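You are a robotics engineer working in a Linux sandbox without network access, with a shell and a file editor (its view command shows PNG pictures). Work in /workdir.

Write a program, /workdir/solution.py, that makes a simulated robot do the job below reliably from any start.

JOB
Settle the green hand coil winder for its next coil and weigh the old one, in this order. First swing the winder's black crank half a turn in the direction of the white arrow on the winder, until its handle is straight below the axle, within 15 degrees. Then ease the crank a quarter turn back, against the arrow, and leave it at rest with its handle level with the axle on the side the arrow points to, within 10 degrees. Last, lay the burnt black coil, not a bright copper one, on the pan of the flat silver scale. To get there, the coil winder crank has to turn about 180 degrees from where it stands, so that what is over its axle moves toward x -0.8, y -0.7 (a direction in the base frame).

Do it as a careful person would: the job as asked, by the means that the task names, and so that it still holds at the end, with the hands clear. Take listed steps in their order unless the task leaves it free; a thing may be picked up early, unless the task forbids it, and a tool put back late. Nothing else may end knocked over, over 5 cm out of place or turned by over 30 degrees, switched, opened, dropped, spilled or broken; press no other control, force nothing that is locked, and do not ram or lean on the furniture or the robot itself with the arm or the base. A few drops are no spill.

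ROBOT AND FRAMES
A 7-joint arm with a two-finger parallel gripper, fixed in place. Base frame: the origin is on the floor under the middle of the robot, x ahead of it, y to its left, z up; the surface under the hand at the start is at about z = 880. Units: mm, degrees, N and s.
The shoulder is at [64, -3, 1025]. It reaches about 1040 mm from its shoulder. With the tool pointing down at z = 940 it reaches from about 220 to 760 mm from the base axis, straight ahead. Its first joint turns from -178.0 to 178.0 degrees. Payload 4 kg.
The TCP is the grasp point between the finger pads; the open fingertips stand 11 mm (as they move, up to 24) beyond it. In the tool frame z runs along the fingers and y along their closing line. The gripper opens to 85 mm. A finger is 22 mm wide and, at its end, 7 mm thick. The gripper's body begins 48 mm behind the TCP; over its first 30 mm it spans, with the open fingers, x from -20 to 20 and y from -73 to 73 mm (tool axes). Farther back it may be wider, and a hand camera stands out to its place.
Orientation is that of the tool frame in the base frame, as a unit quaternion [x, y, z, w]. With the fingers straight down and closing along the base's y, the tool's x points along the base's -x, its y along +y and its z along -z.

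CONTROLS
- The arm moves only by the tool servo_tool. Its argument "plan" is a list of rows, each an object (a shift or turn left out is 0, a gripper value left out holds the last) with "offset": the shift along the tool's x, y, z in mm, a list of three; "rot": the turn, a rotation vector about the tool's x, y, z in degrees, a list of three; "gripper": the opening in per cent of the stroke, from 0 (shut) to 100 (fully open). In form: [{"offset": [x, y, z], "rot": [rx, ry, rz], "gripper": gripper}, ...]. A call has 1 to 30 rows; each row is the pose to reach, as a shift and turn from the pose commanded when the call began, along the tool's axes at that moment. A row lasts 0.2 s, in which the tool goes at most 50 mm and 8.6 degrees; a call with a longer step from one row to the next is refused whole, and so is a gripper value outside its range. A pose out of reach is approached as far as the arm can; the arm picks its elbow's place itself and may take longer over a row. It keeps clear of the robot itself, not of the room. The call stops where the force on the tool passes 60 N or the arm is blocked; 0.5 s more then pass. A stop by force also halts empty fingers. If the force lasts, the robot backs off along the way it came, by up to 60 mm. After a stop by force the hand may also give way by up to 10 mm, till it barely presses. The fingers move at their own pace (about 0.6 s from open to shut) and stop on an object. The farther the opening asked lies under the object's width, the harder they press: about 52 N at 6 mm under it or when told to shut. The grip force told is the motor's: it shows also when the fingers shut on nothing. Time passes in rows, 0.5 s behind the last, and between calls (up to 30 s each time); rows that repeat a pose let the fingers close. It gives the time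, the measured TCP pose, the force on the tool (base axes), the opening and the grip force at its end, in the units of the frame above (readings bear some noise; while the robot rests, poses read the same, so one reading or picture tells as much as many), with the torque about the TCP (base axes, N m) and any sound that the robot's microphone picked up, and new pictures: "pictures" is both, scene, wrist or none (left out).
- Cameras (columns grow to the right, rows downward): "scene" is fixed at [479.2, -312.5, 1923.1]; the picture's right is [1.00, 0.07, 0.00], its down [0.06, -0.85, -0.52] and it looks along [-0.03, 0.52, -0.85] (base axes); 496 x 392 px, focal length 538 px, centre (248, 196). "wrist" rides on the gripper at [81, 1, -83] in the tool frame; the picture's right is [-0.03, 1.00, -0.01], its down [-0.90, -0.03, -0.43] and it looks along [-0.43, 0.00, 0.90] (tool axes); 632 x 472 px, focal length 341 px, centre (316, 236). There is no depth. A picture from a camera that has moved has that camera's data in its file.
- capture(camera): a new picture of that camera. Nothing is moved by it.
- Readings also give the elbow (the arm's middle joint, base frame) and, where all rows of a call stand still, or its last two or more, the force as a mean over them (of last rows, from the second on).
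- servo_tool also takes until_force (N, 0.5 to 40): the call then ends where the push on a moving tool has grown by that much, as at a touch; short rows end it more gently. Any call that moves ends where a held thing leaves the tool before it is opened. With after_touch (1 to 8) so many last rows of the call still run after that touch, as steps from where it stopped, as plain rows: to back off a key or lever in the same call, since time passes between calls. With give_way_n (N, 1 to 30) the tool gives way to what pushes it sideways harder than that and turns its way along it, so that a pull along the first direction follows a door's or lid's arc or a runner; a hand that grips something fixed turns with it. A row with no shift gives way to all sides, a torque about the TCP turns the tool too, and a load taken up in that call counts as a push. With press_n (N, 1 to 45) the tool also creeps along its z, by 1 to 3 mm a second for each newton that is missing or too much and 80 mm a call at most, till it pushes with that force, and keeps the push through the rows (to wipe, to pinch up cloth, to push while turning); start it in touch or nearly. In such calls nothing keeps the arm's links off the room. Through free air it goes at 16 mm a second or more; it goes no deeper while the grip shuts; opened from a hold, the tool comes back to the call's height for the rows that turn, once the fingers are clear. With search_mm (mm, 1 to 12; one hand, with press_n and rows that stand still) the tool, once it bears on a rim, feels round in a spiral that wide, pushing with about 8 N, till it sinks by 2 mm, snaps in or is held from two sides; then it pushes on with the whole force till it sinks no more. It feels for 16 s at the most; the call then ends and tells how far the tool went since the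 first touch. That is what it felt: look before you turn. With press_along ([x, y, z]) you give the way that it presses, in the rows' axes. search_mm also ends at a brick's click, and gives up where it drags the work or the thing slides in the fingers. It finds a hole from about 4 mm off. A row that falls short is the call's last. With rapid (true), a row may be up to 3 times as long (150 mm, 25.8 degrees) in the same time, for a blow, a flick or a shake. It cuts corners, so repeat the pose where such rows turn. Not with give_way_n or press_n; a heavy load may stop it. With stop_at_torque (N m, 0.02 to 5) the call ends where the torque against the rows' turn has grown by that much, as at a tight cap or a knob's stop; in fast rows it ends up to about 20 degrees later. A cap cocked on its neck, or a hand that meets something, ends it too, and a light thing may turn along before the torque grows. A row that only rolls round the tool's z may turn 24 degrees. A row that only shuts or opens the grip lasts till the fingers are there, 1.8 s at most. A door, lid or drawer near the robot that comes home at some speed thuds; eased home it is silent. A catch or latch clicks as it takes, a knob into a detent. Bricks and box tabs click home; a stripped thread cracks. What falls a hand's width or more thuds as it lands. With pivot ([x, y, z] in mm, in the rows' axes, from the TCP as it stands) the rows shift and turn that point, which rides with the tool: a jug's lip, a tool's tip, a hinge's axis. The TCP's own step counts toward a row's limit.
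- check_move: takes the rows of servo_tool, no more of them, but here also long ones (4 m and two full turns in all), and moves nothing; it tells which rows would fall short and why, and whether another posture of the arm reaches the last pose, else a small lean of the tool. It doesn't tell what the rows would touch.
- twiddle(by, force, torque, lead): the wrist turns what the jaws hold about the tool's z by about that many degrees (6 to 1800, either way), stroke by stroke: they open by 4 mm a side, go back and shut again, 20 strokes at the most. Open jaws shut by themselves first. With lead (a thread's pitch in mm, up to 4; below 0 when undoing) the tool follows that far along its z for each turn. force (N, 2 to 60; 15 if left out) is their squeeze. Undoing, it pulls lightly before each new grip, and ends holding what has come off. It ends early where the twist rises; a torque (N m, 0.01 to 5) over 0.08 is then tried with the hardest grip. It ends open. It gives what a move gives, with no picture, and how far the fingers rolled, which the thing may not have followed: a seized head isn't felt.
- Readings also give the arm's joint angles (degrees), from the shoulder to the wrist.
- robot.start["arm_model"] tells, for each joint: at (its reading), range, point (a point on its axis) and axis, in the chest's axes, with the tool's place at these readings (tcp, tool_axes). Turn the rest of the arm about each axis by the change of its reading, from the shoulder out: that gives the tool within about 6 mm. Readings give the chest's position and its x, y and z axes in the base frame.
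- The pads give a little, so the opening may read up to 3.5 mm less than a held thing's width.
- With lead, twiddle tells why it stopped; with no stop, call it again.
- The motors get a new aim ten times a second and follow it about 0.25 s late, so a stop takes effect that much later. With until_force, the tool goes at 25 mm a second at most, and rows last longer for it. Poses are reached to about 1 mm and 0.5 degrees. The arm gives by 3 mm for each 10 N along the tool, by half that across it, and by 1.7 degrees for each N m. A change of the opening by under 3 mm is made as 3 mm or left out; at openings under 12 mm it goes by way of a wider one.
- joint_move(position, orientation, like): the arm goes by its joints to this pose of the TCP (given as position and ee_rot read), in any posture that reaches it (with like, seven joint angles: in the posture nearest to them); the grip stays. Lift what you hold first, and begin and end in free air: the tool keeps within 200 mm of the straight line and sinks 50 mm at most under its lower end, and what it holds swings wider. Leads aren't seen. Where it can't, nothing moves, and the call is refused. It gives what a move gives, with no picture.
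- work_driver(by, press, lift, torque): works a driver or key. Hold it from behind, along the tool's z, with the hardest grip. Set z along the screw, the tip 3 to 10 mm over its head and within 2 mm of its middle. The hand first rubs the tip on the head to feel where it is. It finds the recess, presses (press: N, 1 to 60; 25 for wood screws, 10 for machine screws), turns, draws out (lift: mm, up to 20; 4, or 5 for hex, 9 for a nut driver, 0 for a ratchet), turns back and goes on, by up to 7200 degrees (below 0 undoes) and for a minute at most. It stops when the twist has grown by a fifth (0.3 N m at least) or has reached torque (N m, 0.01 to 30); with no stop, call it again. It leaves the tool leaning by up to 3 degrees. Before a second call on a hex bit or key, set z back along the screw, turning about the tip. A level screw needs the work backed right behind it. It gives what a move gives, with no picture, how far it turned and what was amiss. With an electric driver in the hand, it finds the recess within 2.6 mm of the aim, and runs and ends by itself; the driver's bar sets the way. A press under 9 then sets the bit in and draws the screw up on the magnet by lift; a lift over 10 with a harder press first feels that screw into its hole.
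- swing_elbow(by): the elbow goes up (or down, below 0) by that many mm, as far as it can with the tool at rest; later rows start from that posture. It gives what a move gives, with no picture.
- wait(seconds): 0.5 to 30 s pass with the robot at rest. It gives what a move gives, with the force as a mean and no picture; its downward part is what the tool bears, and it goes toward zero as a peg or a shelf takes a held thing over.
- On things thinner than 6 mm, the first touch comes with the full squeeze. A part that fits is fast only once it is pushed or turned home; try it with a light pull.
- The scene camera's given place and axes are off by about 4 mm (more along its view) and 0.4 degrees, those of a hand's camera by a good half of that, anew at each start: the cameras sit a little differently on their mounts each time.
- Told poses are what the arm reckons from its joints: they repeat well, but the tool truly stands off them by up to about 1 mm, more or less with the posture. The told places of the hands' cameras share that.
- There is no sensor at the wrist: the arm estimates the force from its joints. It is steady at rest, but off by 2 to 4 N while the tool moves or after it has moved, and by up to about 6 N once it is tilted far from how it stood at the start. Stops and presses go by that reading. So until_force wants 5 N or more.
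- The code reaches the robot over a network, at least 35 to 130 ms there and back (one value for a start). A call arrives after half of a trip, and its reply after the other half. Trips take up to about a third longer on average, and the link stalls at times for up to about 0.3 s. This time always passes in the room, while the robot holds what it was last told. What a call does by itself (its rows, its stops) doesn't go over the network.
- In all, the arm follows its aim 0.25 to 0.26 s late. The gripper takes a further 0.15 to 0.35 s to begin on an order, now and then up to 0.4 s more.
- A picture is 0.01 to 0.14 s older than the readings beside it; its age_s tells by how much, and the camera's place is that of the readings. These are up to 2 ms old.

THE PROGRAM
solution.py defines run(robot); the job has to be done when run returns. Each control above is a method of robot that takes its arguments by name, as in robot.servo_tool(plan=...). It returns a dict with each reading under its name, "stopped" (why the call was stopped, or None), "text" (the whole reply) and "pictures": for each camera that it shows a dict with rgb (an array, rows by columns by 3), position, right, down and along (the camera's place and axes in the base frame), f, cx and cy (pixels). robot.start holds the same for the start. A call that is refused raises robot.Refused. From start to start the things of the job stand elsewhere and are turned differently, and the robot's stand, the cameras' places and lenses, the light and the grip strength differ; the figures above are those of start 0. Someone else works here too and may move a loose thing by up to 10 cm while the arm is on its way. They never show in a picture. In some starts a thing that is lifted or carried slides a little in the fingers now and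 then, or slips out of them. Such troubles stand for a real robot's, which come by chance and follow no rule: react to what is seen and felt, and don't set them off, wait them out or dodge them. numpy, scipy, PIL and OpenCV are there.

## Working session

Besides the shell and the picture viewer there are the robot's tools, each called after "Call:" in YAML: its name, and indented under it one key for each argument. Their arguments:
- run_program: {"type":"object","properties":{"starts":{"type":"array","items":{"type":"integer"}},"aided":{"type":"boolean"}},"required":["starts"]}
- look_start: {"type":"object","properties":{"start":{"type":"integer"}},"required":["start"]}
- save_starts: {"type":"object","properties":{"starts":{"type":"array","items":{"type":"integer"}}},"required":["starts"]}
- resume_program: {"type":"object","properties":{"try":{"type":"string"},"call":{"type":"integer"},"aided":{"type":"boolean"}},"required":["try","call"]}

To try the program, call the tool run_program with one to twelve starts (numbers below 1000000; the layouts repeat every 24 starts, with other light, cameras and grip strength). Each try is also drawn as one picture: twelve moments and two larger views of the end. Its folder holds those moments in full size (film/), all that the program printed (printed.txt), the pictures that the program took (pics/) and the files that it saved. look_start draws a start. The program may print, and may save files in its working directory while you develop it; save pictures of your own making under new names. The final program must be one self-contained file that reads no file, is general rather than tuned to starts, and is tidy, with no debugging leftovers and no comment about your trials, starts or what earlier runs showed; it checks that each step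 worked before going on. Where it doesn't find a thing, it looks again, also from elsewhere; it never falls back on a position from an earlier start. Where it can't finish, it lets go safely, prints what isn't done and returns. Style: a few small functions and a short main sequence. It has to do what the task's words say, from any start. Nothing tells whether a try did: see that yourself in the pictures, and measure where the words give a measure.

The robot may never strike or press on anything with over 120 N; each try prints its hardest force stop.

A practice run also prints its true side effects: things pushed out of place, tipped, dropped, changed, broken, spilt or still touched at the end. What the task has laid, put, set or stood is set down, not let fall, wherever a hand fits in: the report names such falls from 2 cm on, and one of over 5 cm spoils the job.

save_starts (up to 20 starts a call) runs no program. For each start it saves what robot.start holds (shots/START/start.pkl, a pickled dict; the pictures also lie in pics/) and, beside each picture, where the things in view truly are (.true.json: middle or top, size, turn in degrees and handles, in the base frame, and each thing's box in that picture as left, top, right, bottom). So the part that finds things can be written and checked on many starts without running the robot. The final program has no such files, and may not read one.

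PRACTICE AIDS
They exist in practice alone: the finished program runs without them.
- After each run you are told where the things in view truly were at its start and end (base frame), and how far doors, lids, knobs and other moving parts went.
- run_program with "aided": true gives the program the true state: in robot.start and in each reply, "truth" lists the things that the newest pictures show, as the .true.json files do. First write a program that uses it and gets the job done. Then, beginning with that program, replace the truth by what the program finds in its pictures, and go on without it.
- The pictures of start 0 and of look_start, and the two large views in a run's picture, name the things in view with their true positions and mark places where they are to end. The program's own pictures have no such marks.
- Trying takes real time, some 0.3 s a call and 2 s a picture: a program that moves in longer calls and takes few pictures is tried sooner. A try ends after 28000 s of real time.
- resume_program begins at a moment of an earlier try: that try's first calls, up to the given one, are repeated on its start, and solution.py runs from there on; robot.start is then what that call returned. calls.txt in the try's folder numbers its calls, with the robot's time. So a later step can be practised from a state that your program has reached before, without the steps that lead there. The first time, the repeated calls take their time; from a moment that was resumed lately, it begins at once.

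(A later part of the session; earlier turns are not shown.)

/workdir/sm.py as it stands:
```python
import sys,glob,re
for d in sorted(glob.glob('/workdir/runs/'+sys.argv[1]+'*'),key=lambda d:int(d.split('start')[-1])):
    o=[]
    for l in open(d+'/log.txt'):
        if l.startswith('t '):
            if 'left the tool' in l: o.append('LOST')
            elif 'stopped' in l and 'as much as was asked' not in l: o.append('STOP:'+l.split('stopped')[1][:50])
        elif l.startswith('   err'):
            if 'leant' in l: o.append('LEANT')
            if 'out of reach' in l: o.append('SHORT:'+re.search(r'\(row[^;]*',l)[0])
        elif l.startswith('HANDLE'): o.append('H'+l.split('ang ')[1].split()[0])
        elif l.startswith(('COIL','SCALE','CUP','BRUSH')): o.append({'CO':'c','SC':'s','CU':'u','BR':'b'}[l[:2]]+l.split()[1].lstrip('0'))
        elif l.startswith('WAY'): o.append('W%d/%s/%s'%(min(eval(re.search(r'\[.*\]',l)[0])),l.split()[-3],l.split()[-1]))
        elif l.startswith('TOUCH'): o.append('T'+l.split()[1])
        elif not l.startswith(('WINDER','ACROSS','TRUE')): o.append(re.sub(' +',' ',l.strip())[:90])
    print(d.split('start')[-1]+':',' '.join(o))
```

Call:
run_program:
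  starts: [10,22,14,9]

```text
start 10: the program ran to its end; ended at 171 s after 96 calls; force stops 0; side effects: none; picture: runs/018_start10/film.png
truly, at the start (base frame, mm): coil winder crank middle [437.0, 249.0, 1061.0], turned to 0.0 degrees (shut 0.0, open 360.0); burnt black coil middle [856.0, 482.0, 890.0], turned 50.0 degrees; wire scale pan top [612.0, -247.0, 903.0], turned -99.0 degrees; turn counter hand middle [402.0, 148.0, 1098.0], turned to 0.0 degrees (shut 0.0, open 360.0); winder wire reel middle [674.0, 291.0, 985.0], turned to 0.0 degrees (shut 0.0, open 360.0)
truly, at the end (base frame, mm): coil winder crank middle [430.0, 248.0, 1055.0], turned to 89.7 degrees (shut 0.0, open 360.0); burnt black coil middle [610.0, -247.0, 908.0], turned 15.0 degrees; wire scale pan top [612.0, -247.0, 903.0], turned -99.0 degrees; wire scale middle [594.0, -244.0, 894.0], turned -99.0 degrees; wire scale tare button middle [500.0, -285.0, 904.0], slid to -0.0 (shut 0.0, open 2.0)
truly, parts that move: coil winder crank turns from 0 (shut) to 360 (open) degrees: 0 at the start, -0.3 to 179.7 on the way, 89.7 at the end; turn counter hand turns from 0 (shut) to 360 (open) degrees: 0 at the start, 0 to 1.8 on the way, 0.9 at the end; winder wire reel turns from 0 (shut) to 360 (open) degrees: 0 at the start, -0.3 to 179.7 on the way, 89.7 at the end; wire scale tare button slides from 0 (shut) to 2 (open) mm: -0 at the start, -0 to -0 on the way, -0 at the end

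start 22: the program ran to its end; ended at 160 s after 82 calls; force stops 0; side effects: none; picture: runs/018_start22/film.png
truly, at the start (base frame, mm): coil winder crank middle [476.0, 208.0, 1057.0], turned to 0.0 degrees (shut 0.0, open 360.0); burnt black coil middle [867.0, 521.0, 886.0], turned -21.0 degrees; wire scale pan top [618.0, -287.0, 899.0], turned -67.0 degrees; wire scale tare button middle [544.0, -379.0, 900.0], slid to -0.0 (shut 0.0, open 2.0); wire scale middle [601.0, -294.0, 890.0], turned -67.0 degrees
truly, at the end (base frame, mm): coil winder crank middle [470.0, 208.0, 1051.0], turned to 90.8 degrees (shut 0.0, open 360.0); burnt black coil middle [618.0, -288.0, 904.0], turned -72.0 degrees; wire scale pan top [618.0, -287.0, 899.0], turned -67.0 degrees; wire scale middle [601.0, -294.0, 890.0], turned -67.0 degrees; wire scale tare button middle [544.0, -379.0, 900.0], slid to -0.0 (shut 0.0, open 2.0)
truly, parts that move: coil winder crank turns from 0 (shut) to 360 (open) degrees: 0 at the start, -0.4 to 180.2 on the way, 90.8 at the end; wire scale tare button slides from 0 (shut) to 2 (open) mm: -0 at the start, -0 to -0 on the way, -0 at the end; winder wire reel turns from 0 (shut) to 360 (open) degrees: 0 at the start, -0.4 to 180.2 on the way, 90.8 at the end; turn counter hand turns from 0 (shut) to 360 (open) degrees: 0 at the start, 0 to 1.8 on the way, 0.9 at the end

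start 14: the program ran to its end; ended at 280 s after 156 calls; force stops 0; side effects: none; picture: runs/018_start14/film.png
truly, at the start (base frame, mm): coil winder crank middle [550.0, 101.0, 1050.0], turned to 0.0 degrees (shut 0.0, open 360.0); burnt black coil middle [870.0, -130.0, 879.0], turned -169.0 degrees; wire scale pan top [309.0, -358.0, 892.0], turned -144.0 degrees; turn counter hand middle [453.0, 59.0, 1087.0], turned to 0.0 degrees (shut 0.0, open 360.0)
truly, at the end (base frame, mm): coil winder crank middle [546.0, 106.0, 1044.0], turned to 89.5 degrees (shut 0.0, open 360.0); burnt black coil middle [871.0, -158.0, 879.0], turned -166.0 degrees; wire scale pan top [309.0, -358.0, 892.0], turned -144.0 degrees; winder wire reel middle [743.0, -44.0, 974.0], turned to 89.5 degrees (shut 0.0, open 360.0); wound copper coil middle [641.0, -445.0, 879.0], turned 69.0 degrees
truly, parts that move: coil winder crank turns from 0 (shut) to 360 (open) degrees: 0 at the start, -0.6 to 180.5 on the way, 89.5 at the end; turn counter hand turns from 0 (shut) to 360 (open) degrees: 0 at the start, 0 to 1.8 on the way, 0.9 at the end; winder wire reel turns from 0 (shut) to 360 (open) degrees: 0 at the start, -0.6 to 180.5 on the way, 89.5 at the end; wire scale tare button slides from 0 (shut) to 2 (open) mm: -0 at the start, -0 to -0 on the way, -0 at the end

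start 9: the program crashed; ended at 15 s after 6 calls; force stops 0; side effects: none; picture: runs/018_start9/film.png
truly, at the start (base frame, mm): coil winder crank middle [284.0, 301.0, 1066.0], turned to 0.0 degrees (shut 0.0, open 360.0); burnt black coil middle [650.0, 459.0, 895.0], turned -167.0 degrees; wire scale pan top [414.0, -184.0, 907.0], turned -81.0 degrees; turn counter hand middle [243.0, 203.0, 1103.0], turned to 0.0 degrees (shut 0.0, open 360.0); winder wire reel middle [523.0, 329.0, 989.0], turned to 0.0 degrees (shut 0.0, open 360.0)
truly, at the end (base frame, mm): coil winder crank middle [284.0, 301.0, 1066.0], turned to 0.0 degrees (shut 0.0, open 360.0); burnt black coil middle [650.0, 459.0, 895.0], turned -167.0 degrees; wire scale pan top [414.0, -184.0, 907.0], turned -81.0 degrees; turn counter hand middle [243.0, 203.0, 1103.0], turned to 0.0 degrees (shut 0.0, open 360.0); winder wire reel middle [523.0, 329.0, 989.0], turned to 0.0 degrees (shut 0.0, open 360.0); wire scale middle [396.0, -186.0, 898.0], turned -81.0 degrees
truly, parts that move: coil winder crank turns from 0 (shut) to 360 (open) degrees: 0 at the start, 0 to 0 on the way, 0 at the end; turn counter hand turns from 0 (shut) to 360 (open) degrees: 0 at the start, 0 to 0 on the way, 0 at the end; winder wire reel turns from 0 (shut) to 360 (open) degrees: 0 at the start, 0 to 0 on the way, 0 at the end
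Traceback (most recent call last):
  File "solution.py", line 628, in run
    winder, angle = locate_winder(arm)
                    ~~~~~~~~~~~~~^^^^^
  File "solution.py", line 521, in locate_winder
    winder = Frame(meeting_point([p['position'] for p in pics], [a[0] for a in arrows]) - ARROW_Z * Z, bearing(sum(turn(Z, a[1]) @ X for a in arrows)))
                                                                 ~^^^
TypeError: 'NoneType' object is not subscriptable
```

```bash
cd /workdir && python3 sm.py 018
```

```text
9: 
10: H0.2 H179.5 H87.8 s.85 c.73 c.72 u.78 W7/48/-17 W18/44/-1 c.38 c.75 u.77 W28/42/7 c.55 T4.7 c.42 W41/42/15 c.41 s.46 T-10.2 c.86 u.04 W46/12/-5 c.59 T6.0 c.46 W41/12/-5 c.35 s.42 T-8.9 c.88 DONE [-1. -0.5 -3.9]
14: H-0.4 H-179.4 H89.5 s.92 c.80 c.80 u.01 W27/54/14 c.44 T5.7 c.36 c.79 u.00 W32/54/14 c.45 T5.6 c.37 c.79 u.02 W32/54/14 c.47 T5.8 c.37 c.79 u.01 W32/54/14 c.49 T5.7 c.37 c.81 u.01 W32/54/14 c.44 T7.2 c.37 c.80 u.01 W32/54/14 c.45 T5.6 c.36 c.79 u.00 W30/54/14 c.44 T5.4 c.38 c.80 u.00 W30/54/14 c.46 T5.6 c.37
22: H-0.4 H-179.6 H90.4 s.91 c.77 c.79 u.61 W4/60/-13 W17/62/-30 c.56 T-0.1 DRAG [-298. 263. -164.] [31, 41, 50, 54, 55, 58, 56, 52, 45, 39] c.80 u.55 W30/18/-4 c.61 T3.8 c.56 W31/18/-5 c.55 s.57 T2.9 c.87 DONE [ 1.6 -2. 0.2]
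```

```bash
cd /workdir && cat mk.sh p_dbg.py p_base.py p_arm.py
```

```text
cd /workdir; cat p_dbg.py p_base.py p_arm.py p_clear.py p_find.py p_main.py > solution.py; python3 -c "import solution"
import builtins
def print(*a):
    with open('log.txt','a') as f: builtins.print(*a,file=f)
from itertools import takewhile

import cv2
import numpy as np
from numpy.linalg import norm
from scipy import ndimage, optimize
from scipy.spatial.transform import Rotation

X, Y, Z = np.eye(3)

ARROW = np.array([(-4, 27.5), (4, 27.5), (4, -5.5), (13, -5.5), (0, -27.5), (-13, -5.5), (-4, -5.5)])
ARROW_Z = 85.5
BENCH_Z = -170.0


def turn(axis, degrees):
    return cv2.Rodrigues(np.radians(axis * degrees))[0]


def spin(R, S):
    """The rotation vector, in R's axes, that turns R into S."""
    return Rotation.from_matrix(R.T @ S).as_rotvec(degrees=True)


def unit(v):
    return v / norm(v, axis=-1, keepdims=True)


def bearing(v):
    return np.degrees(np.arctan2(v[1], v[0]))


def grid(xs, ys):
    x, y = np.meshgrid(xs, ys)
    return np.stack([x, y, 0 * x], -1).astype(float)


def project(pic, points):
    d = points - pic["position"]
    depth = np.maximum(d @ pic["along"], 1e-3)
    return np.stack([pic["cx"] - 0.5 + pic["f"] * (d @ pic["right"]) / depth,
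                     pic["cy"] - 0.5 + pic["f"] * (d @ pic["down"]) / depth], -1)


def on_plane(pic, pixels, z):
    uv = (np.asarray(pixels, float) + 0.5 - [pic["cx"], pic["cy"]]) / pic["f"]
    rays = uv[..., :1] * pic["right"] + uv[..., 1:] * pic["down"] + pic["along"]
    return pic["position"] + rays * (z - pic["position"][2]) / np.minimum(rays[..., 2:], -1e-3)


def colours(pic, points):
    """The colours seen at points in space; NaN outside the picture."""
    uv = project(pic, points)
    at = [uv[..., 1], uv[..., 0]]
    return np.stack([ndimage.map_coordinates(pic["rgb"][..., c], at, float, order=1, cval=np.nan)
                     for c in range(3)], -1)


def standardised(values):
    values = np.nan_to_num(values).ravel()
    values = values - values.mean()
    return values / (norm(values) + 1e-9)


def outlines(mask, least, most):
    found, _ = cv2.findContours(mask.astype(np.uint8), cv2.RETR_LIST, cv2.CHAIN_APPROX_NONE)
    return [c[:, 0] for c in found if len(c) > 12 and least < cv2.contourArea(c) < most]


ARROW_PATCH = grid(np.arange(-22, 22.5), np.arange(-33, 33.5))
ARROW_DEPTH = np.array([[cv2.pointPolygonTest(ARROW.astype(np.float32), (x, y), True) for x, y, _ in row]
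                        for row in ARROW_PATCH])


def find_arrow(pic, z):
    """The white arrow on green, taken to lie at height z: (middle, winder's yaw), or None."""
    def seen(pose):
        return colours(pic, [pose[0], pose[1], z] + pose[3] * ARROW_PATCH @ turn(Z, pose[2]).T)

    def misfit(pose):
        blur = 0.5 + norm([pose[0], pose[1], z] - pic["position"]) / pic["f"]
        return standardised(seen(pose)[..., 0]) - standardised(np.tanh(ARROW_DEPTH / blur))

    guesses = []
    red = cv2.GaussianBlur(pic["rgb"][..., 0], (0, 0), 0.7)
    for level in range(80, 240, 20):
        for outline in outlines(red > level, 15, 15000):
            m = cv2.moments(on_plane(pic, outline, z)[:, :2].astype(np.float32))
            if 250 < m["m00"] < 1100:
                yaw = np.degrees(np.arctan2(2 * m["mu11"], m["mu20"] - m["mu02"])) / 2
                pose = [m["m10"] / m["m00"], m["m01"] / m["m00"], yaw + 90, 1]
                r, g, _ = np.median(seen(pose)[ARROW_DEPTH < -4], axis=0)
                if g > 1.12 * r:
                    guesses += [pose, np.add(pose, [0, 0, 180, 0])]
    if not guesses:
        return None
    guess = min(guesses, key=lambda pose: np.sum(misfit(pose) ** 2))
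    fit = optimize.least_squares(misfit, guess, x_scale=[1, 1, 2, 0.03], max_nfev=30)
    return (np.array([*fit.x[:2], z]), fit.x[2]) if fit.cost < 0.1 else None


SHOULDER = np.array([60.0, 0.0, 1025.0])
UPPER_ARM, FOREARM, HAND = 421.0, 314.3, 309.6
MAST_HEAD = np.array([(-130, 100, 1490), (60, 270, 1600)])
DOWN = np.diag([1.0, -1.0, -1.0])
CRANK_R, HANDLE_R, HANDLE_END = 80.0, 11.0, 150.0


class Trouble(Exception):
    pass


def posture(p, R):
    """Joint angles that reach a pose with the elbow up."""
    wrist = p - HAND * R[:, 2] - SHOULDER
    span = norm(wrist)
    bend = np.arccos(np.clip((span ** 2 - UPPER_ARM ** 2 - FOREARM ** 2) / (2 * UPPER_ARM * FOREARM), -1, 1))
    lean = np.arccos(wrist[2] / span) - np.arctan2(FOREARM * np.sin(bend), UPPER_ARM + FOREARM * np.cos(bend))
    lean, bend = np.degrees([lean, bend])
    m = (turn(Z, bearing(wrist)) @ turn(Y, lean + bend)).T @ R
    return np.array([bearing(wrist), lean, 0, bend, -bearing(m[:, 2]),
                     np.degrees(np.arccos(np.clip(m[2, 2], -1, 1))), bearing(m[2])])


def links(q):
    """Points along the upper arm and the forearm at these joint angles."""
    out = turn(Z, q[0])
    elbow = SHOULDER + UPPER_ARM * out @ turn(Y, q[1]) @ Z
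    wrist = elbow + FOREARM * out @ turn(Y, q[1] + q[3]) @ Z
    parts = np.arange(9)[:, None] / 8
    return np.vstack([SHOULDER + parts * (elbow - SHOULDER), elbow + 30 * out @ Y, elbow - 30 * out @ Y,
                      elbow + parts * (wrist - elbow)])


def slack(p, R):
    """About how many degrees a pose is from a joint's limit, a singular posture or the robot's own mast."""
    q = posture(p, R)
    arm = links(q)
    off_axis = norm((arm[-1] - SHOULDER)[:2])
    off_mast = norm(arm - np.clip(arm, *MAST_HEAD), axis=1).min()
    return min(q[3] - 10, 145 - q[3], 175 - abs(q[4]), 117 - q[5], q[5] - 5, 175 - abs(q[6]),
               off_axis / 5 - 15, off_mast / 3 - 16)


def first_in_reach(poses):
    """The first of the poses that the arm takes with ease, else the least strained."""
    tried = []
    for pose in poses:
        if slack(*pose) >= 5:
            return pose
        tried.append(pose)
    return max(tried, key=lambda pose: slack(*pose))


def eased(p, R):
    """The pose with the tool pitched by as little as it takes to be in reach."""
    hinge = turn(Z, bearing(p - SHOULDER)) @ -Y
    return first_in_reach((p, turn(hinge, pitch) @ R) for pitch in sorted(range(-40, 61, 2), key=abs))


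def between(start, end, step):
    """Poses in rows' steps along the straight way from one pose to another."""
    (p, R), (q, S) = start, end
    about = spin(R, S)
    n = int(max(norm(q - p) / step, norm(about) / 7)) + 1
    return [(p + t * (q - p), R @ turn(about, t)) for t in np.arange(1, n + 1) / n]


class Arm:
    """The robot, with the pose (p, R) that it was last told to take."""

    def __init__(self, robot):
        self.robot = robot
        self.note(robot.start)
        self.eye = (robot.start["pictures"]["wrist"]["position"] - self.p) @ self.R

    def note(self, reply):
        self.reply = reply
        self.p, self.R = np.array(reply["position"]), Rotation.from_quat(reply["ee_rot"]).as_matrix()
        print('t',reply['t'],'p',reply['position'],'q',reply['joint angles'],'F',reply['force'],'M',reply['moment'],'g',reply['grip_width'],reply['grasp_force'],reply['stopped']); [print('NOTE',l) for l in reply['text'].splitlines() if 'leant' in l or 'heard' in l or 'sound' in l] #DBG

    def follow(self, poses, step=35, **options):
        """Goes through the poses on straight lines; tells whether the last was reached."""
        rows = sum((between(a, b, step) for a, b in zip([(self.p, self.R)] + poses, poses)), [])
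        for i in range(0, len(rows), 30):
            plan = [{"offset": ((p - self.p) @ self.R).tolist(), "rot": spin(self.R, R).tolist()}
                    for p, R in rows[i:i + 30]]
            self.note(self.robot.servo_tool(plan=plan, **options))
            p, R = rows[i:i + 30][-1]
            print('   err %.1f %.1f'%(norm(p-self.p),norm(spin(self.R,R))),posture(p,R).round(), self.reply['text'].replace('\n',' ') if norm(p-self.p)>8 and not self.reply['stopped'] else '') #DBG
            if self.reply["stopped"] or norm(p - self.p) > 8 or norm(spin(self.R, R)) > 5:
                return False
            self.p, self.R = p, R
        return True

    def go(self, *poses, step=35):
        if not self.follow(list(poses), step):
            raise Trouble("the arm was held up on its way")

    def travel(self, p, R):
        self.go(*[eased(*pose) for pose in between((self.p, self.R), (p, R), 35)[:-1]], (p, R))

    def unwind(self, p, R):
        """Takes a pose with the wrist unrolled and, if there is a way, with the elbow up."""
        roll = self.reply["joint angles"][6]
        self.follow([(self.p, self.R @ turn(Z, roll * part)) for part in (0.5, 1)])
        for _ in range(2):
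            try:
                return self.note(self.robot.joint_move(position=p.tolist(), like=posture(p, R).tolist(),
                                                       orientation=Rotation.from_matrix(R).as_quat().tolist()))
            except self.robot.Refused:
                print('REFUSED') #DBG
                self.follow([(p, R)])

    def lift_elbow(self):
        self.note(self.robot.swing_elbow(by=150))

    def jaws(self, width):
        pose = self.p, self.R
        self.note(self.robot.servo_tool(plan=[{"gripper": width / 0.85}]))
        if not self.reply["stopped"]:
            self.p, self.R = pose
        return self.reply["grip_width"]

    def picture(self, camera="wrist"):
        self.note(self.reply)
        return self.robot.capture(camera=camera)["pictures"][camera]

    def look(self, p, R):
        self.travel(p, R)
        return self.picture()


class Frame:
    def __init__(self, origin, yaw):
        self.origin, self.yaw, self.R = origin, yaw, turn(Z, yaw)

    def __call__(self, *point):
        return self.origin + self.R @ point

    def local(self, points):
        return (points - self.origin) @ self.R


def meeting_point(eyes, points):
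    across = [np.eye(3) - np.outer(d, d) for d in unit(np.subtract(points, eyes))]
    return np.linalg.solve(sum(across), sum(a @ e for a, e in zip(across, eyes)))


def crank_views(winder):
    """Two poses from which the hand's camera sees both the arrow and the handle."""
    def view(a, lean, roll):
        return winder(*turn(X, roll) @ [a, -8, 90] + ARROW_Z * Z), winder.R @ turn(X, roll) @ turn(Y, lean) @ DOWN

    return [first_in_reach(view(*place, roll) for place in ((30, -25), (42, -14), (50, -6)) for roll in range(0, 31, 5)),
            first_in_reach(view(115, 0, roll) for roll in range(30, -1, -5))]


def handle_contrast(pic, winder, end, gap):
    axis = winder.R[:, 0]
    sight = end - pic["position"]
    side = unit(np.cross(axis, sight))
    back = np.cross(side, axis) * -np.sign(sight @ axis)
    spine = end - np.outer(np.linspace(8, 65, 12), axis)
    arc = np.radians(np.linspace(-45, 45, 12))
    edges = np.array([spine + HANDLE_R * side, spine - HANDLE_R * side,
                      end + HANDLE_R * (np.outer(np.cos(arc), back) + np.outer(np.sin(arc), side))])
    normals = np.array([side, -side, axis])[:, None]
    steps = gap * np.array([1, 0.6, 0.3, -0.3, -0.6, -1])[:, None, None, None]
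    green = colours(pic, edges + steps * normals)[..., 1]
    outside, inside = green[:3].mean(0), green[3:].mean(0)
    return np.nan_to_num((outside - inside) / (green[0] + green[-1] + 20)).mean(1)


def crank_angle(pics, winder):
    def contrast(end, gap):
        return np.mean([handle_contrast(pic, winder, winder(*end), gap) for pic in pics])

    end = max((turn(X, a) @ [HANDLE_END, 0, CRANK_R] for a in range(0, 360, 3)), key=lambda e: contrast(e, 8))
    for gap in (6, 3):
        end = optimize.minimize(lambda e: -contrast(e, gap), end, method="Nelder-Mead",
                                options={"initial_simplex": end + np.vstack([np.zeros(3), 2 * np.eye(3)]), "xatol": 0.1}).x
    print('HANDLE',end.round(1),'ang %.1f'%np.degrees(np.arctan2(-end[1], end[2])),[handle_contrast(pic, winder, winder(*end), 3).round(2) for pic in pics]) #DBG
    return (np.degrees(np.arctan2(-end[1], end[2])) + 90) % 360 - 90


def handle_pose(winder, angle, roll, lean):
    return winder(*turn(X, angle) @ [127, 0, CRANK_R]), winder.R @ turn(X, roll) @ turn(Y, lean) @ DOWN


def plan_stroke(winder, begin, end):
    strokes = [[handle_pose(winder, a, roll + a - (begin + end) / 2, lean) for a in np.linspace(begin, end, 12)]
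               for roll in range(-30, 41, 5) for lean in (15, 30)]
    return max(strokes, key=lambda poses: min(slack(*pose) for pose in poses))


def way_to_handle(winder, angle):
    def way(roll, lean):
        p, R = handle_pose(winder, angle, roll, lean)
        near = p - 45 * R[:, 2]
        return [(np.array([*near[:2], winder.origin[2] + 140]), R), (near, R), (p, R)]

    return max((way(roll, lean) for roll in (0, 10, 20, 30) for lean in (10, 0)),
               key=lambda poses: min(12, *(slack(*pose) for pose in poses)))


def swing(arm, winder, begin, end):
    stops = np.linspace(begin, end, int(abs(end - begin) / 50) + 2)
    strokes = [plan_stroke(winder, a, b) for a, b in zip(stops, stops[1:])]
    over, *down = way_to_handle(winder, begin)
    arm.travel(*over)
    arm.jaws(45)
    arm.go(*down, step=25)
    for stroke in strokes:
        arm.go(stroke[0])
        arm.jaws(19)
        arm.follow(stroke[1:])
        arm.jaws(45)
    arm.go(*way_to_handle(winder, end)[::-1], step=25)
    arm.jaws(85)
```

```bash
cd /workdir && cat p_clear.py p_find.py p_main.py
```

```text
COIL_R, WIRE_R = 55.5, 5.5
BOXES = np.array([
    [(-200, -60, -170), (70, 300, -154)],    # base plate
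    [(-40, -45, -170), (40, 42, 86)],        # head
    [(40, -92, -12), (152, 12, 12)],         # crank, set level
    [(-198, -12, -12), (-40, 12, 12)],       # axle
    [(-180, 220, -170), (-45, 260, -55)],    # reel's post and pin
    [(-125, 0, -30), (-115, 240, 50)],       # wire
    [(-1500, 497, -170), (1500, 600, 900)],  # wall
    [(-470, 385, 225), (200, 500, 900)],     # shelf and hooks
    [(600, -20, -170), (1200, 500, 900)],    # oven
], float)
DRUMS = np.array([(-120, 0, 0, 40, 67), (-120, 240, -70, 45, 59)], float)
HAND_BALLS = np.array([(0, 0, -70, 36), (0, 0, -105, 43), (0, 0, -140, 46), (0, 0, -190, 42), (0, 0, -250, 42),
                       (86, 0, -92, 30), (55, 0, -120, 22), (-46, 0, -112, 22)]
                      + [(x, side * y, z, r) for side in (1, -1) for x, y, z, r in
                         [(0, 14, 12, 10), (0, 19, -10, 13), (0, 32, -38, 20), (0, 43, -70, 22), (55, 32, -148, 28)]], float)
TRAVEL_Z = 180.0


def clearance(winder, p, R, posts=(), hand=HAND_BALLS):
    """The gap between the arm in a pose and the fixtures, or posts given as (top, radius)."""
    at = np.vstack([p + hand[:, :3] @ R.T, links(posture(p, R))])
    local = winder.local(at)[:, None]
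    d = local - DRUMS[:, :3]
    gaps = [*norm(local - np.clip(local, BOXES[:, 0], BOXES[:, 1]), axis=-1).T,
            *np.hypot((abs(d[..., 0]) - DRUMS[:, 3]).clip(0), (norm(d[..., 1:], axis=-1) - DRUMS[:, 4]).clip(0)).T,
            *(np.hypot((at - top)[:, 2].clip(0), (norm((at - top)[:, :2], axis=1) - r).clip(0)) for top, r in posts)]
    return (gaps - np.r_[hand[:, 3], [50] * 11, np.linspace(48, 40, 9)]).min()


def room(winder, poses, posts=(), hand=HAND_BALLS):
    return min(min(clearance(winder, *pose, posts, hand), 4 * slack(*pose)) for pose in poses)


def view_of(arm, winder, spot, height=480):
    """A pose from which the hand's camera looks down on a spot, as steeply as it can."""
    def view(slant):
        R = turn(Z, bearing(spot - SHOULDER)) @ DOWN @ turn(Y, slant)
        return spot + R[:, 2] * height / R[2, 2] - R @ turn(Y, 19) @ arm.eye, R @ turn(Y, 19)

    return max(map(view, sorted(range(-30, 65, 5), key=abs)), key=lambda pose: min(40, room(winder, [pose])))


def way_down(winder, p, R):
    """Poses that lead from the travelling height, in front of the shelf, down to a pose on the bench."""
    a, b, _ = winder.local(p)
    out = (p - SHOULDER) * [1, 1, 0]
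    top = winder(a, b, TRAVEL_Z) - unit(out) * max(0, b - 250, norm(out) - 720)
    return [eased(top, R), eased(p + 180 * Z - unit(out) * max(0, norm(out) - 850), R), (p + 30 * Z, R), (p, R)]


def best_way(winder, ends, posts=()):
    """Of (pose, awkwardness) pairs, the way down to the handiest pose that leaves the arm room."""
    def merit(poses, awkwardness):
        return min(25, room(winder, poses, posts)) - awkwardness

    likely = sorted(ends, key=lambda end: -merit(end[:1], end[1]))[:40]
    way, _ = max(((way_down(winder, *pose), cost) for pose, cost in likely), key=lambda way: merit(*way))
    print('WAY room',[round(room(winder,[w],posts)) for w in way],'tilt %.0f'%np.degrees(np.arccos(-way[-1][1][2,2])),'yaw %.0f'%((bearing(way[-1][1][:,1])+270-bearing(way[-1][0]-SHOULDER))%360-180)) #DBG
    return way if room(winder, way, posts) > 13 else None


def coil_grips(coil):
    """Poses with the jaws astride the coil's wall and the hand tilted along it, with their awkwardness."""
    for yaw in range(-120, 121, 10):
        for tilt in range(0, 61, 6):
            R = turn(Z, bearing(coil - SHOULDER) + yaw) @ DOWN @ turn(Y, tilt)
            for side in (1, -1):
                yield (coil - R @ [-min(8, tilt / 4), side * COIL_R, 19], R), abs(tilt - 15) / 6 + abs(yaw) / 30


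def way_across(winder, start, end, posts, hand):
    """A way from one pose to another that keeps as low as the things below allow, and away from the crank."""
    a, b, _ = winder.local((start[0] + end[0]) / 2)
    detour = np.clip(170 - b, 0, norm(end[0] - start[0]) / 4) * winder.R[:, 1]
    line = [start, *between(start, end, 25)]
    line = [(p * [1, 1, 0] + np.sin(np.pi * i / (len(line) - 1)) * detour, R) for i, (p, R) in enumerate(line)]
    levels = np.arange(end[0][2], winder.origin[2] + TRAVEL_Z, 15)
    heights = [max(levels, key=lambda z: min(28, room(winder, [eased(p + z * Z, R)], posts, hand)) - z / 100)
               for p, R in line]
    print('ACROSS',[round(z-winder.origin[2]) for z in heights]) #DBG
    return [eased(p + z * Z, R) for (p, R), z in zip(line, ndimage.maximum_filter(heights, 3))] + [end]


def nearer_place(winder, coil, posts, farthest):
    """The place nearest to the robot to which the coil can slide without meeting anything."""
    def free(place):
        track = np.linspace(coil, place, 12)[3:]
        local = winder.local(track)[:, :2]
        gaps = [norm(local - np.clip(local, *BOXES[0, :, :2]), axis=1),
                *(norm((track - top)[:, :2], axis=1) - r for top, r in posts)]
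        return np.min(gaps) - COIL_R

    places = [coil + length * turn(Z, winder.yaw + way) @ X for length in range(80, farthest + 1, 20) for way in range(-150, -29, 5)]
    return max(places, key=lambda place: 10 * min(30, free(place)) - norm(place - SHOULDER))


def coil_hooks(coil, goal):
    """Poses with the shut fingertips inside the coil, with their awkwardness."""
    for yaw in range(-50, 31, 10):
        for tilt in range(20, 63, 3):
            R = turn(Z, bearing(coil - SHOULDER) + yaw) @ DOWN @ turn(Y, tilt)
            yield (coil + 28 * unit(goal - coil) - R @ [-min(8, tilt / 4), 0, 19], R), tilt / 20


PIXEL = 2.0
BENCH = grid(np.arange(-720, 620, PIXEL), np.arange(-170, 500, PIXEL))
PATCH = grid(*[np.arange(-150, 151, PIXEL)] * 2)
PATCH_R = norm(PATCH, axis=-1)
SCALE_SIZE, SCALE_H, PAN, BUTTON = (170, 220), 18.0, (0, 18, 0), (55, -86, 0)
CUP_R, CUP_H = 45.0, 90.0


def from_above(pic, winder, height):
    """A picture redrawn on a plane over the bench: its points, their brightness, and how far
    their tint lies from the wood's (0) toward grey (1) or copper (below 0)."""
    points = winder.origin + (BENCH + (BENCH_Z + height) * Z) @ winder.R.T
    red, green, blue = np.moveaxis(colours(pic, points), -1, 0)
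    tint = (red - blue) / (red + blue + 20)
    wood = np.percentile(np.append(tint[red > 110], 0.15), 65)
    tint[green > 1.2 * red + 3] = np.nan
    return points, np.nan_to_num(green), np.nan_to_num((wood - 0.04 - tint) / 0.06, nan=0.5)


def best_fit(points, feature, shapes, alone=1):
    """Where which shape encloses a feature best: (contrast, point, key of the shape).
    A shape is given as the depth inside its outline, on PATCH."""
    fits = []
    for key, depth in shapes.items():
        inside, outside = (np.clip(side * depth, 0, 1) * (side * depth < 10) for side in (1, -1))
        contrast = cv2.filter2D(np.clip(feature, 0, 1).astype(np.float32), -1,
                                inside / inside.sum() - alone * outside / outside.sum())
        fits.append((contrast.max(), points.reshape(-1, 3)[contrast.argmax()], key))
    return max(fits, key=lambda fit: fit[0])


def rectangles(size):
    return {yaw: (np.divide(size, 2) - abs(PATCH @ turn(Z, yaw))[..., :2]).min(-1) for yaw in range(-90, 90, 3)}


def brightness(pic, point, radius):
    return np.median(np.nan_to_num(colours(pic, point + PATCH[PATCH_R < radius]))) + 1


def find_coil(pic, winder, height=WIRE_R):
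    """The middle of the black coil, or None. Its size in the picture tells how far away it is."""
    points, light, grey = from_above(pic, winder, height)
    around = ndimage.grey_closing(light, 11)
    black = 2 * (around - light) / (around + 10) * (grey > -2.5)
    rings = {r: WIRE_R * r / COIL_R - abs(PATCH_R - r) for r in np.arange(51, 65, 0.5)}
    contrast, middle, r = best_fit(points, black, rings)
    print('COIL %.2f'%contrast,winder.local(middle).round(),r) #DBG
    return pic["position"] + (middle - pic["position"]) * COIL_R / r if contrast > 0.4 else None


def find_pan(pic, winder, least=0.55):
    """The middle of the scale's pan, which lies away from the dark button, or None."""
    points, _, grey = from_above(pic, winder, SCALE_H)
    contrast, middle, yaw = best_fit(points, grey, rectangles(SCALE_SIZE))
    scale = min((Frame(middle, winder.yaw + yaw + flip) for flip in (0, 180)),
                key=lambda s: min(0.8, brightness(pic, s(*BUTTON), 10) / brightness(pic, s(*BUTTON), 22)))
    print('SCALE %.2f'%contrast,winder.local(scale(*PAN)).round(),scale.yaw-winder.yaw) #DBG
    return scale(*PAN) if contrast > least else None


def find_cup(pic, winder):
    """The middle of the tin cup's rim, or None."""
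    points, _, grey = from_above(pic, winder, CUP_H)
    contrast, middle, _ = best_fit(points, ndimage.grey_opening(grey, 9), {CUP_R: CUP_R - PATCH_R}, alone=2)
    print('CUP %.2f'%contrast,winder.local(middle).round(),_) #DBG
    return middle if contrast > 0.3 else None


def find_brush(pic, winder):
    """The brush's frame, with x toward the bristles, or None."""
    points, light, grey = from_above(pic, winder, 12)
    dark = (light > 0) & (light < 0.3 * np.percentile(light, 95))
    contrast, head, yaw = best_fit(points, np.maximum(grey, dark), rectangles((93, 48)), alone=2)
    way = min((Frame(head, winder.yaw + yaw + flip) for flip in (0, 180)), key=lambda b: brightness(pic, b(28, 0, 0), 12))
    print('BRUSH %.2f'%contrast,winder.local(way(-63,0,0)).round(),way.yaw) #DBG
    return Frame(way(-63, 0, -4), way.yaw) if contrast > 0.55 else None


def locate_winder(arm):
    for pic in arm.robot.start["pictures"].values():
        found = find_arrow(pic, 1135)
        if found:
            break
    else:
        raise Trouble("no winder")
    winder = Frame(found[0] - ARROW_Z * Z, found[1])
    arm.unwind(*crank_views(winder)[0])
    pics = [arm.look(*view) for view in crank_views(winder)]
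    arrows = [find_arrow(pic, 1135) for pic in pics]
    winder = Frame(meeting_point([p['position'] for p in pics], [a[0] for a in arrows]) - ARROW_Z * Z, bearing(sum(turn(Z, a[1]) @ X for a in arrows)))
    print('WINDER',winder.origin.round(1).tolist(),winder.yaw) #DBG
    return winder, crank_angle(pics, winder)


def set_crank(arm, winder, angle, goal):
    for _ in range(4):
        swing(arm, winder, angle, goal)
        angle = crank_angle([arm.look(*view) for view in crank_views(winder)[::-1]], winder)
        if abs(angle - goal) < 6:
            return angle
    raise Trouble("the crank doesn't come to rest where it should")


def search(arm, winder, find, spots):
    """Looks over one spot after the other till a thing shows, then again from above the thing."""
    for spot in spots:
        for _ in range(3):
            pic = arm.look(*view_of(arm, winder, spot))
            place = find(pic, winder)
            if place is None:
                break
            if norm(place - spot) < 70:
                return place, pic
            spot = place
    raise Trouble("a thing is nowhere to be seen")


def touch_down(arm, p, R):
    """Lowers the hand through a pose till it meets something."""
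    arm.follow([(p + 22 * Z, R), (p - 15 * Z, R)], step=3, until_force=7)
    print('TOUCH %.1f'%(arm.p[2]-p[2])) #DBG


def holding(arm):
    return 4 < arm.reply["grip_width"] < 20 and "left the tool" not in str(arm.reply["stopped"])


def rise(arm, winder):
    arm.follow(way_down(winder, arm.p, arm.R)[-2::-1], step=25)


def come_over(arm, way, width):
    arm.travel(*way[0])
    arm.lift_elbow()
    arm.jaws(width)
    arm.go(*way[1:-1], step=25)


def drag_nearer(arm, winder, coil, posts):
    goal = nearer_place(winder, coil, posts, 180)
    way = best_way(winder, list(coil_hooks(coil, goal)), posts)
    if way is None:
        raise Trouble("the coil is out of reach")
    come_over(arm, way, 0)
    seen = find_coil(arm.picture(), winder)
    if seen is not None and norm((seen - coil)[:2]) < 15:
        touch_down(arm, *way[-1])
        track = between((arm.p + 2 * Z, arm.R), (arm.p + 2 * Z + goal - coil + 12 * unit(goal - coil), arm.R), 10)
        print('DRAG',winder.local(goal).round(),[round(room(winder,[t],posts)) for t in track[::2]]) #DBG
        arm.follow(track[:1] + list(takewhile(lambda pose: room(winder, [pose], posts) > 10, track)))


def pick_up(arm, winder, coil, posts):
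    way = best_way(winder, list(coil_grips(coil)), posts)
    if way is None:
        return drag_nearer(arm, winder, coil, posts)
    come_over(arm, way, 32)
    seen = find_coil(arm.picture(), winder)
    if seen is not None and norm((seen - coil)[:2]) < 15:
        p, R = way[-1]
        touch_down(arm, p + seen - coil, R)
        arm.jaws(0)
        held = find_coil(arm.picture(), winder)
        if holding(arm) and held is not None:
            return held
        arm.jaws(32)


CIRCLE = np.array([turn(Z, a) @ X for a in range(0, 360, 15)])


def lay_down(arm, winder, coil, pan, posts):
    hoop = (coil + COIL_R * CIRCLE - arm.p) @ arm.R
    hand = np.vstack([HAND_BALLS, np.c_[hoop, [8] * len(hoop)]])
    ahead = bearing(pan - SHOULDER) - bearing(arm.R[:, 0])
    turns = {yaw: turn(Z, ahead + yaw) for yaw in range(-120, 121, 10)}
    ends = [((pan + WIRE_R * Z + T @ (arm.p - coil), T @ arm.R), (abs(yaw) + abs(ahead + yaw) / 2) / 30) for yaw, T in turns.items()]
    p, R = best_way(winder, ends)[-1]
    way = way_across(winder, (arm.p, arm.R), (p + 40 * Z, R), posts, hand)
    if DROP: #DBG
        k=DROP.pop(0); arm.follow(way[:1+int(np.argmin([abs(winder.local(q+S@hoop.mean(0))[0]-k) for q,S in way]))],step=45); print('DROP',k,winder.local(arm.p+arm.R@hoop.mean(0)).round()); arm.jaws(40); arm.robot.wait(seconds=3); return #DBG
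    if arm.follow(way, step=45):
        pic = arm.picture()
        find_coil(pic, winder, SCALE_H + WIRE_R + 40) #DBG
        seen = find_pan(pic, winder, 0.3)
        if seen is not None and 8 < norm(seen - pan) < 130:
            p = p + seen - pan
            arm.follow([(p + 40 * Z, R)])
        if holding(arm):
            touch_down(arm, p, R)
            arm.jaws(30)


DROP = [] #DBG
def run(robot):
    arm = Arm(robot)
    winder, angle = locate_winder(arm)
    for goal in (180, 90):
        angle = set_crank(arm, winder, angle, goal)
    spots = [winder(a, b, BENCH_Z) for a, b in ((-300, 320), (-350, 30), (0, 200), (360, 90), (330, 350))]
    pan, _ = search(arm, winder, find_pan, spots[3:] + spots[:3])
    coil = spots[0]
    for _ in range(8):
        coil, pic = search(arm, winder, find_coil, [coil] + spots)
        coil = on_plane(pic, project(pic, coil), np.clip(coil[2], *(winder.origin[2] + BENCH_Z + WIRE_R + np.array([0, SCALE_H]))))
        if norm((coil - pan)[:2]) < 8:
            print('DONE', (coil - pan).round(1))
            return
        cup = find_cup(pic, winder)
        posts = [] if cup is None else [(cup, CUP_R)]
        held = pick_up(arm, winder, coil, posts)
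        if held is not None:
            lay_down(arm, winder, held, pan, posts)
        coil = np.array([*arm.p[:2], coil[2]])
        rise(arm, winder)
        arm.jaws(85)
```

```bash
cd /workdir && cat lib.py sm.py lg.py m2.py; ls; ls runs | tail -30; ls shots
```

```text
exec(''.join(open('/workdir/'+f).read() for f in('p_base.py','p_arm.py','p_clear.py','p_find.py')))
from vis import wf,load,allstarts,save,runs,pic
import sys,re,glob,json,os
np.set_printoptions(precision=0,suppress=True,linewidth=200)
def true_winder(s):
    P,W=wf(s);return Frame(P,bearing(W[:,0]))
import sys,glob,re
for d in sorted(glob.glob('/workdir/runs/'+sys.argv[1]+'*'),key=lambda d:int(d.split('start')[-1])):
    o=[]
    for l in open(d+'/log.txt'):
        if l.startswith('t '):
            if 'left the tool' in l: o.append('LOST')
            elif 'stopped' in l and 'as much as was asked' not in l: o.append('STOP:'+l.split('stopped')[1][:50])
        elif l.startswith('   err'):
            if 'leant' in l: o.append('LEANT')
            if 'out of reach' in l: o.append('SHORT:'+re.search(r'\(row[^;]*',l)[0])
        elif l.startswith('HANDLE'): o.append('H'+l.split('ang ')[1].split()[0])
        elif l.startswith(('COIL','SCALE','CUP','BRUSH')): o.append({'CO':'c','SC':'s','CU':'u','BR':'b'}[l[:2]]+l.split()[1].lstrip('0'))
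        elif l.startswith('WAY'): o.append('W%d/%s/%s'%(min(eval(re.search(r'\[.*\]',l)[0])),l.split()[-3],l.split()[-1]))
        elif l.startswith('TOUCH'): o.append('T'+l.split()[1])
        elif not l.startswith(('WINDER','ACROSS','TRUE')): o.append(re.sub(' +',' ',l.strip())[:90])
    print(d.split('start')[-1]+':',' '.join(o))
import sys,re,numpy as np
from vis import wf
np.set_printoptions(precision=0,suppress=True,linewidth=200)
d=sys.argv[1];s=int(d.rstrip('/').split('start')[-1]);P,W=wf(s)
t0=float(sys.argv[2]) if len(sys.argv)>2 else 0;t1=float(sys.argv[3]) if len(sys.argv)>3 else 1e9
t=0
f=lambda v:' '.join('%.0f'%x for x in v)
for l in open(d+'/log.txt'):
    m=re.match(r't (\S+) p (\[.*?\]) q (\[.*?\]) F (\[.*?\]) M (\[.*?\]) g (\S+) (\S+) (.*)',l)
    if m:
        t=float(m[1]);p=(np.array(eval(m[2]))-P)@W
        if t0<=t<=t1: print('\n%.0f p'%t,f(p[:2]),'%.1f'%p[2],'|q',f(eval(m[3])),'|F',f(np.array(eval(m[4]))@W),'|M',' '.join('%.1f'%x for x in np.array(eval(m[5]))@W),'|g',m[6],m[7],'' if m[8]=='None' else m[8],end='')
    elif t0<=t<=t1: print(' '+l.strip().split('[')[0]+''.join(re.findall(r'\(row [^)]*\)[^)]*\)?',l))[:110] if l.startswith('   err') else '\n'+l.strip()[:150],end='')
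print()
import sys,numpy as np,cv2
from PIL import Image
from mont import mont
out=sys.argv[1];cols=int(sys.argv[2]);sc=float(sys.argv[3])
ims=[]
for f in sys.argv[4:]:
    im=np.array(Image.open(f).convert('RGB'))
    im=cv2.resize(im,None,fx=sc,fy=sc,interpolation=cv2.INTER_AREA)
    cv2.putText(im,f.replace('runs/','').replace('pics/','').replace('.png',''),(3,14),0,0.45,(255,0,0),1)
    ims.append(im)
Image.fromarray(mont(ims,cols)).save(out)
lg.py
lib.py
m2.py
mk.sh
mont.py
p_arm.py
p_base.py
p_clear.py
p_dbg.py
p_find.py
p_main.py
pics
runs
shots
sm.py
solution.py
start0
t_arrow.py
t_c2.py
t_clear.py
t_f1.py
t_f2.py
t_ik.py
t_plan.py
t_sw.py
tmp
tr.py
vis.py
x_grip.py
010_start4
010_start5
010_start6
010_start7
010_start8
010_start9
011_start0
011_start11
011_start15
011_start18
012_start11
013_start11
014_start18
015_start107
015_start35
015_start59
015_start83
016_start35
016_start59
016_start83
017_start0
017_start10
017_start11
017_start15
017_start19
017_start22
018_start10
018_start14
018_start22
018_start9
0
1
10
11
12
13
14
15
16
17
18
19
2
20
21
22
23
24
25
28
3
34
4
5
52
6
7
76
8
9
```

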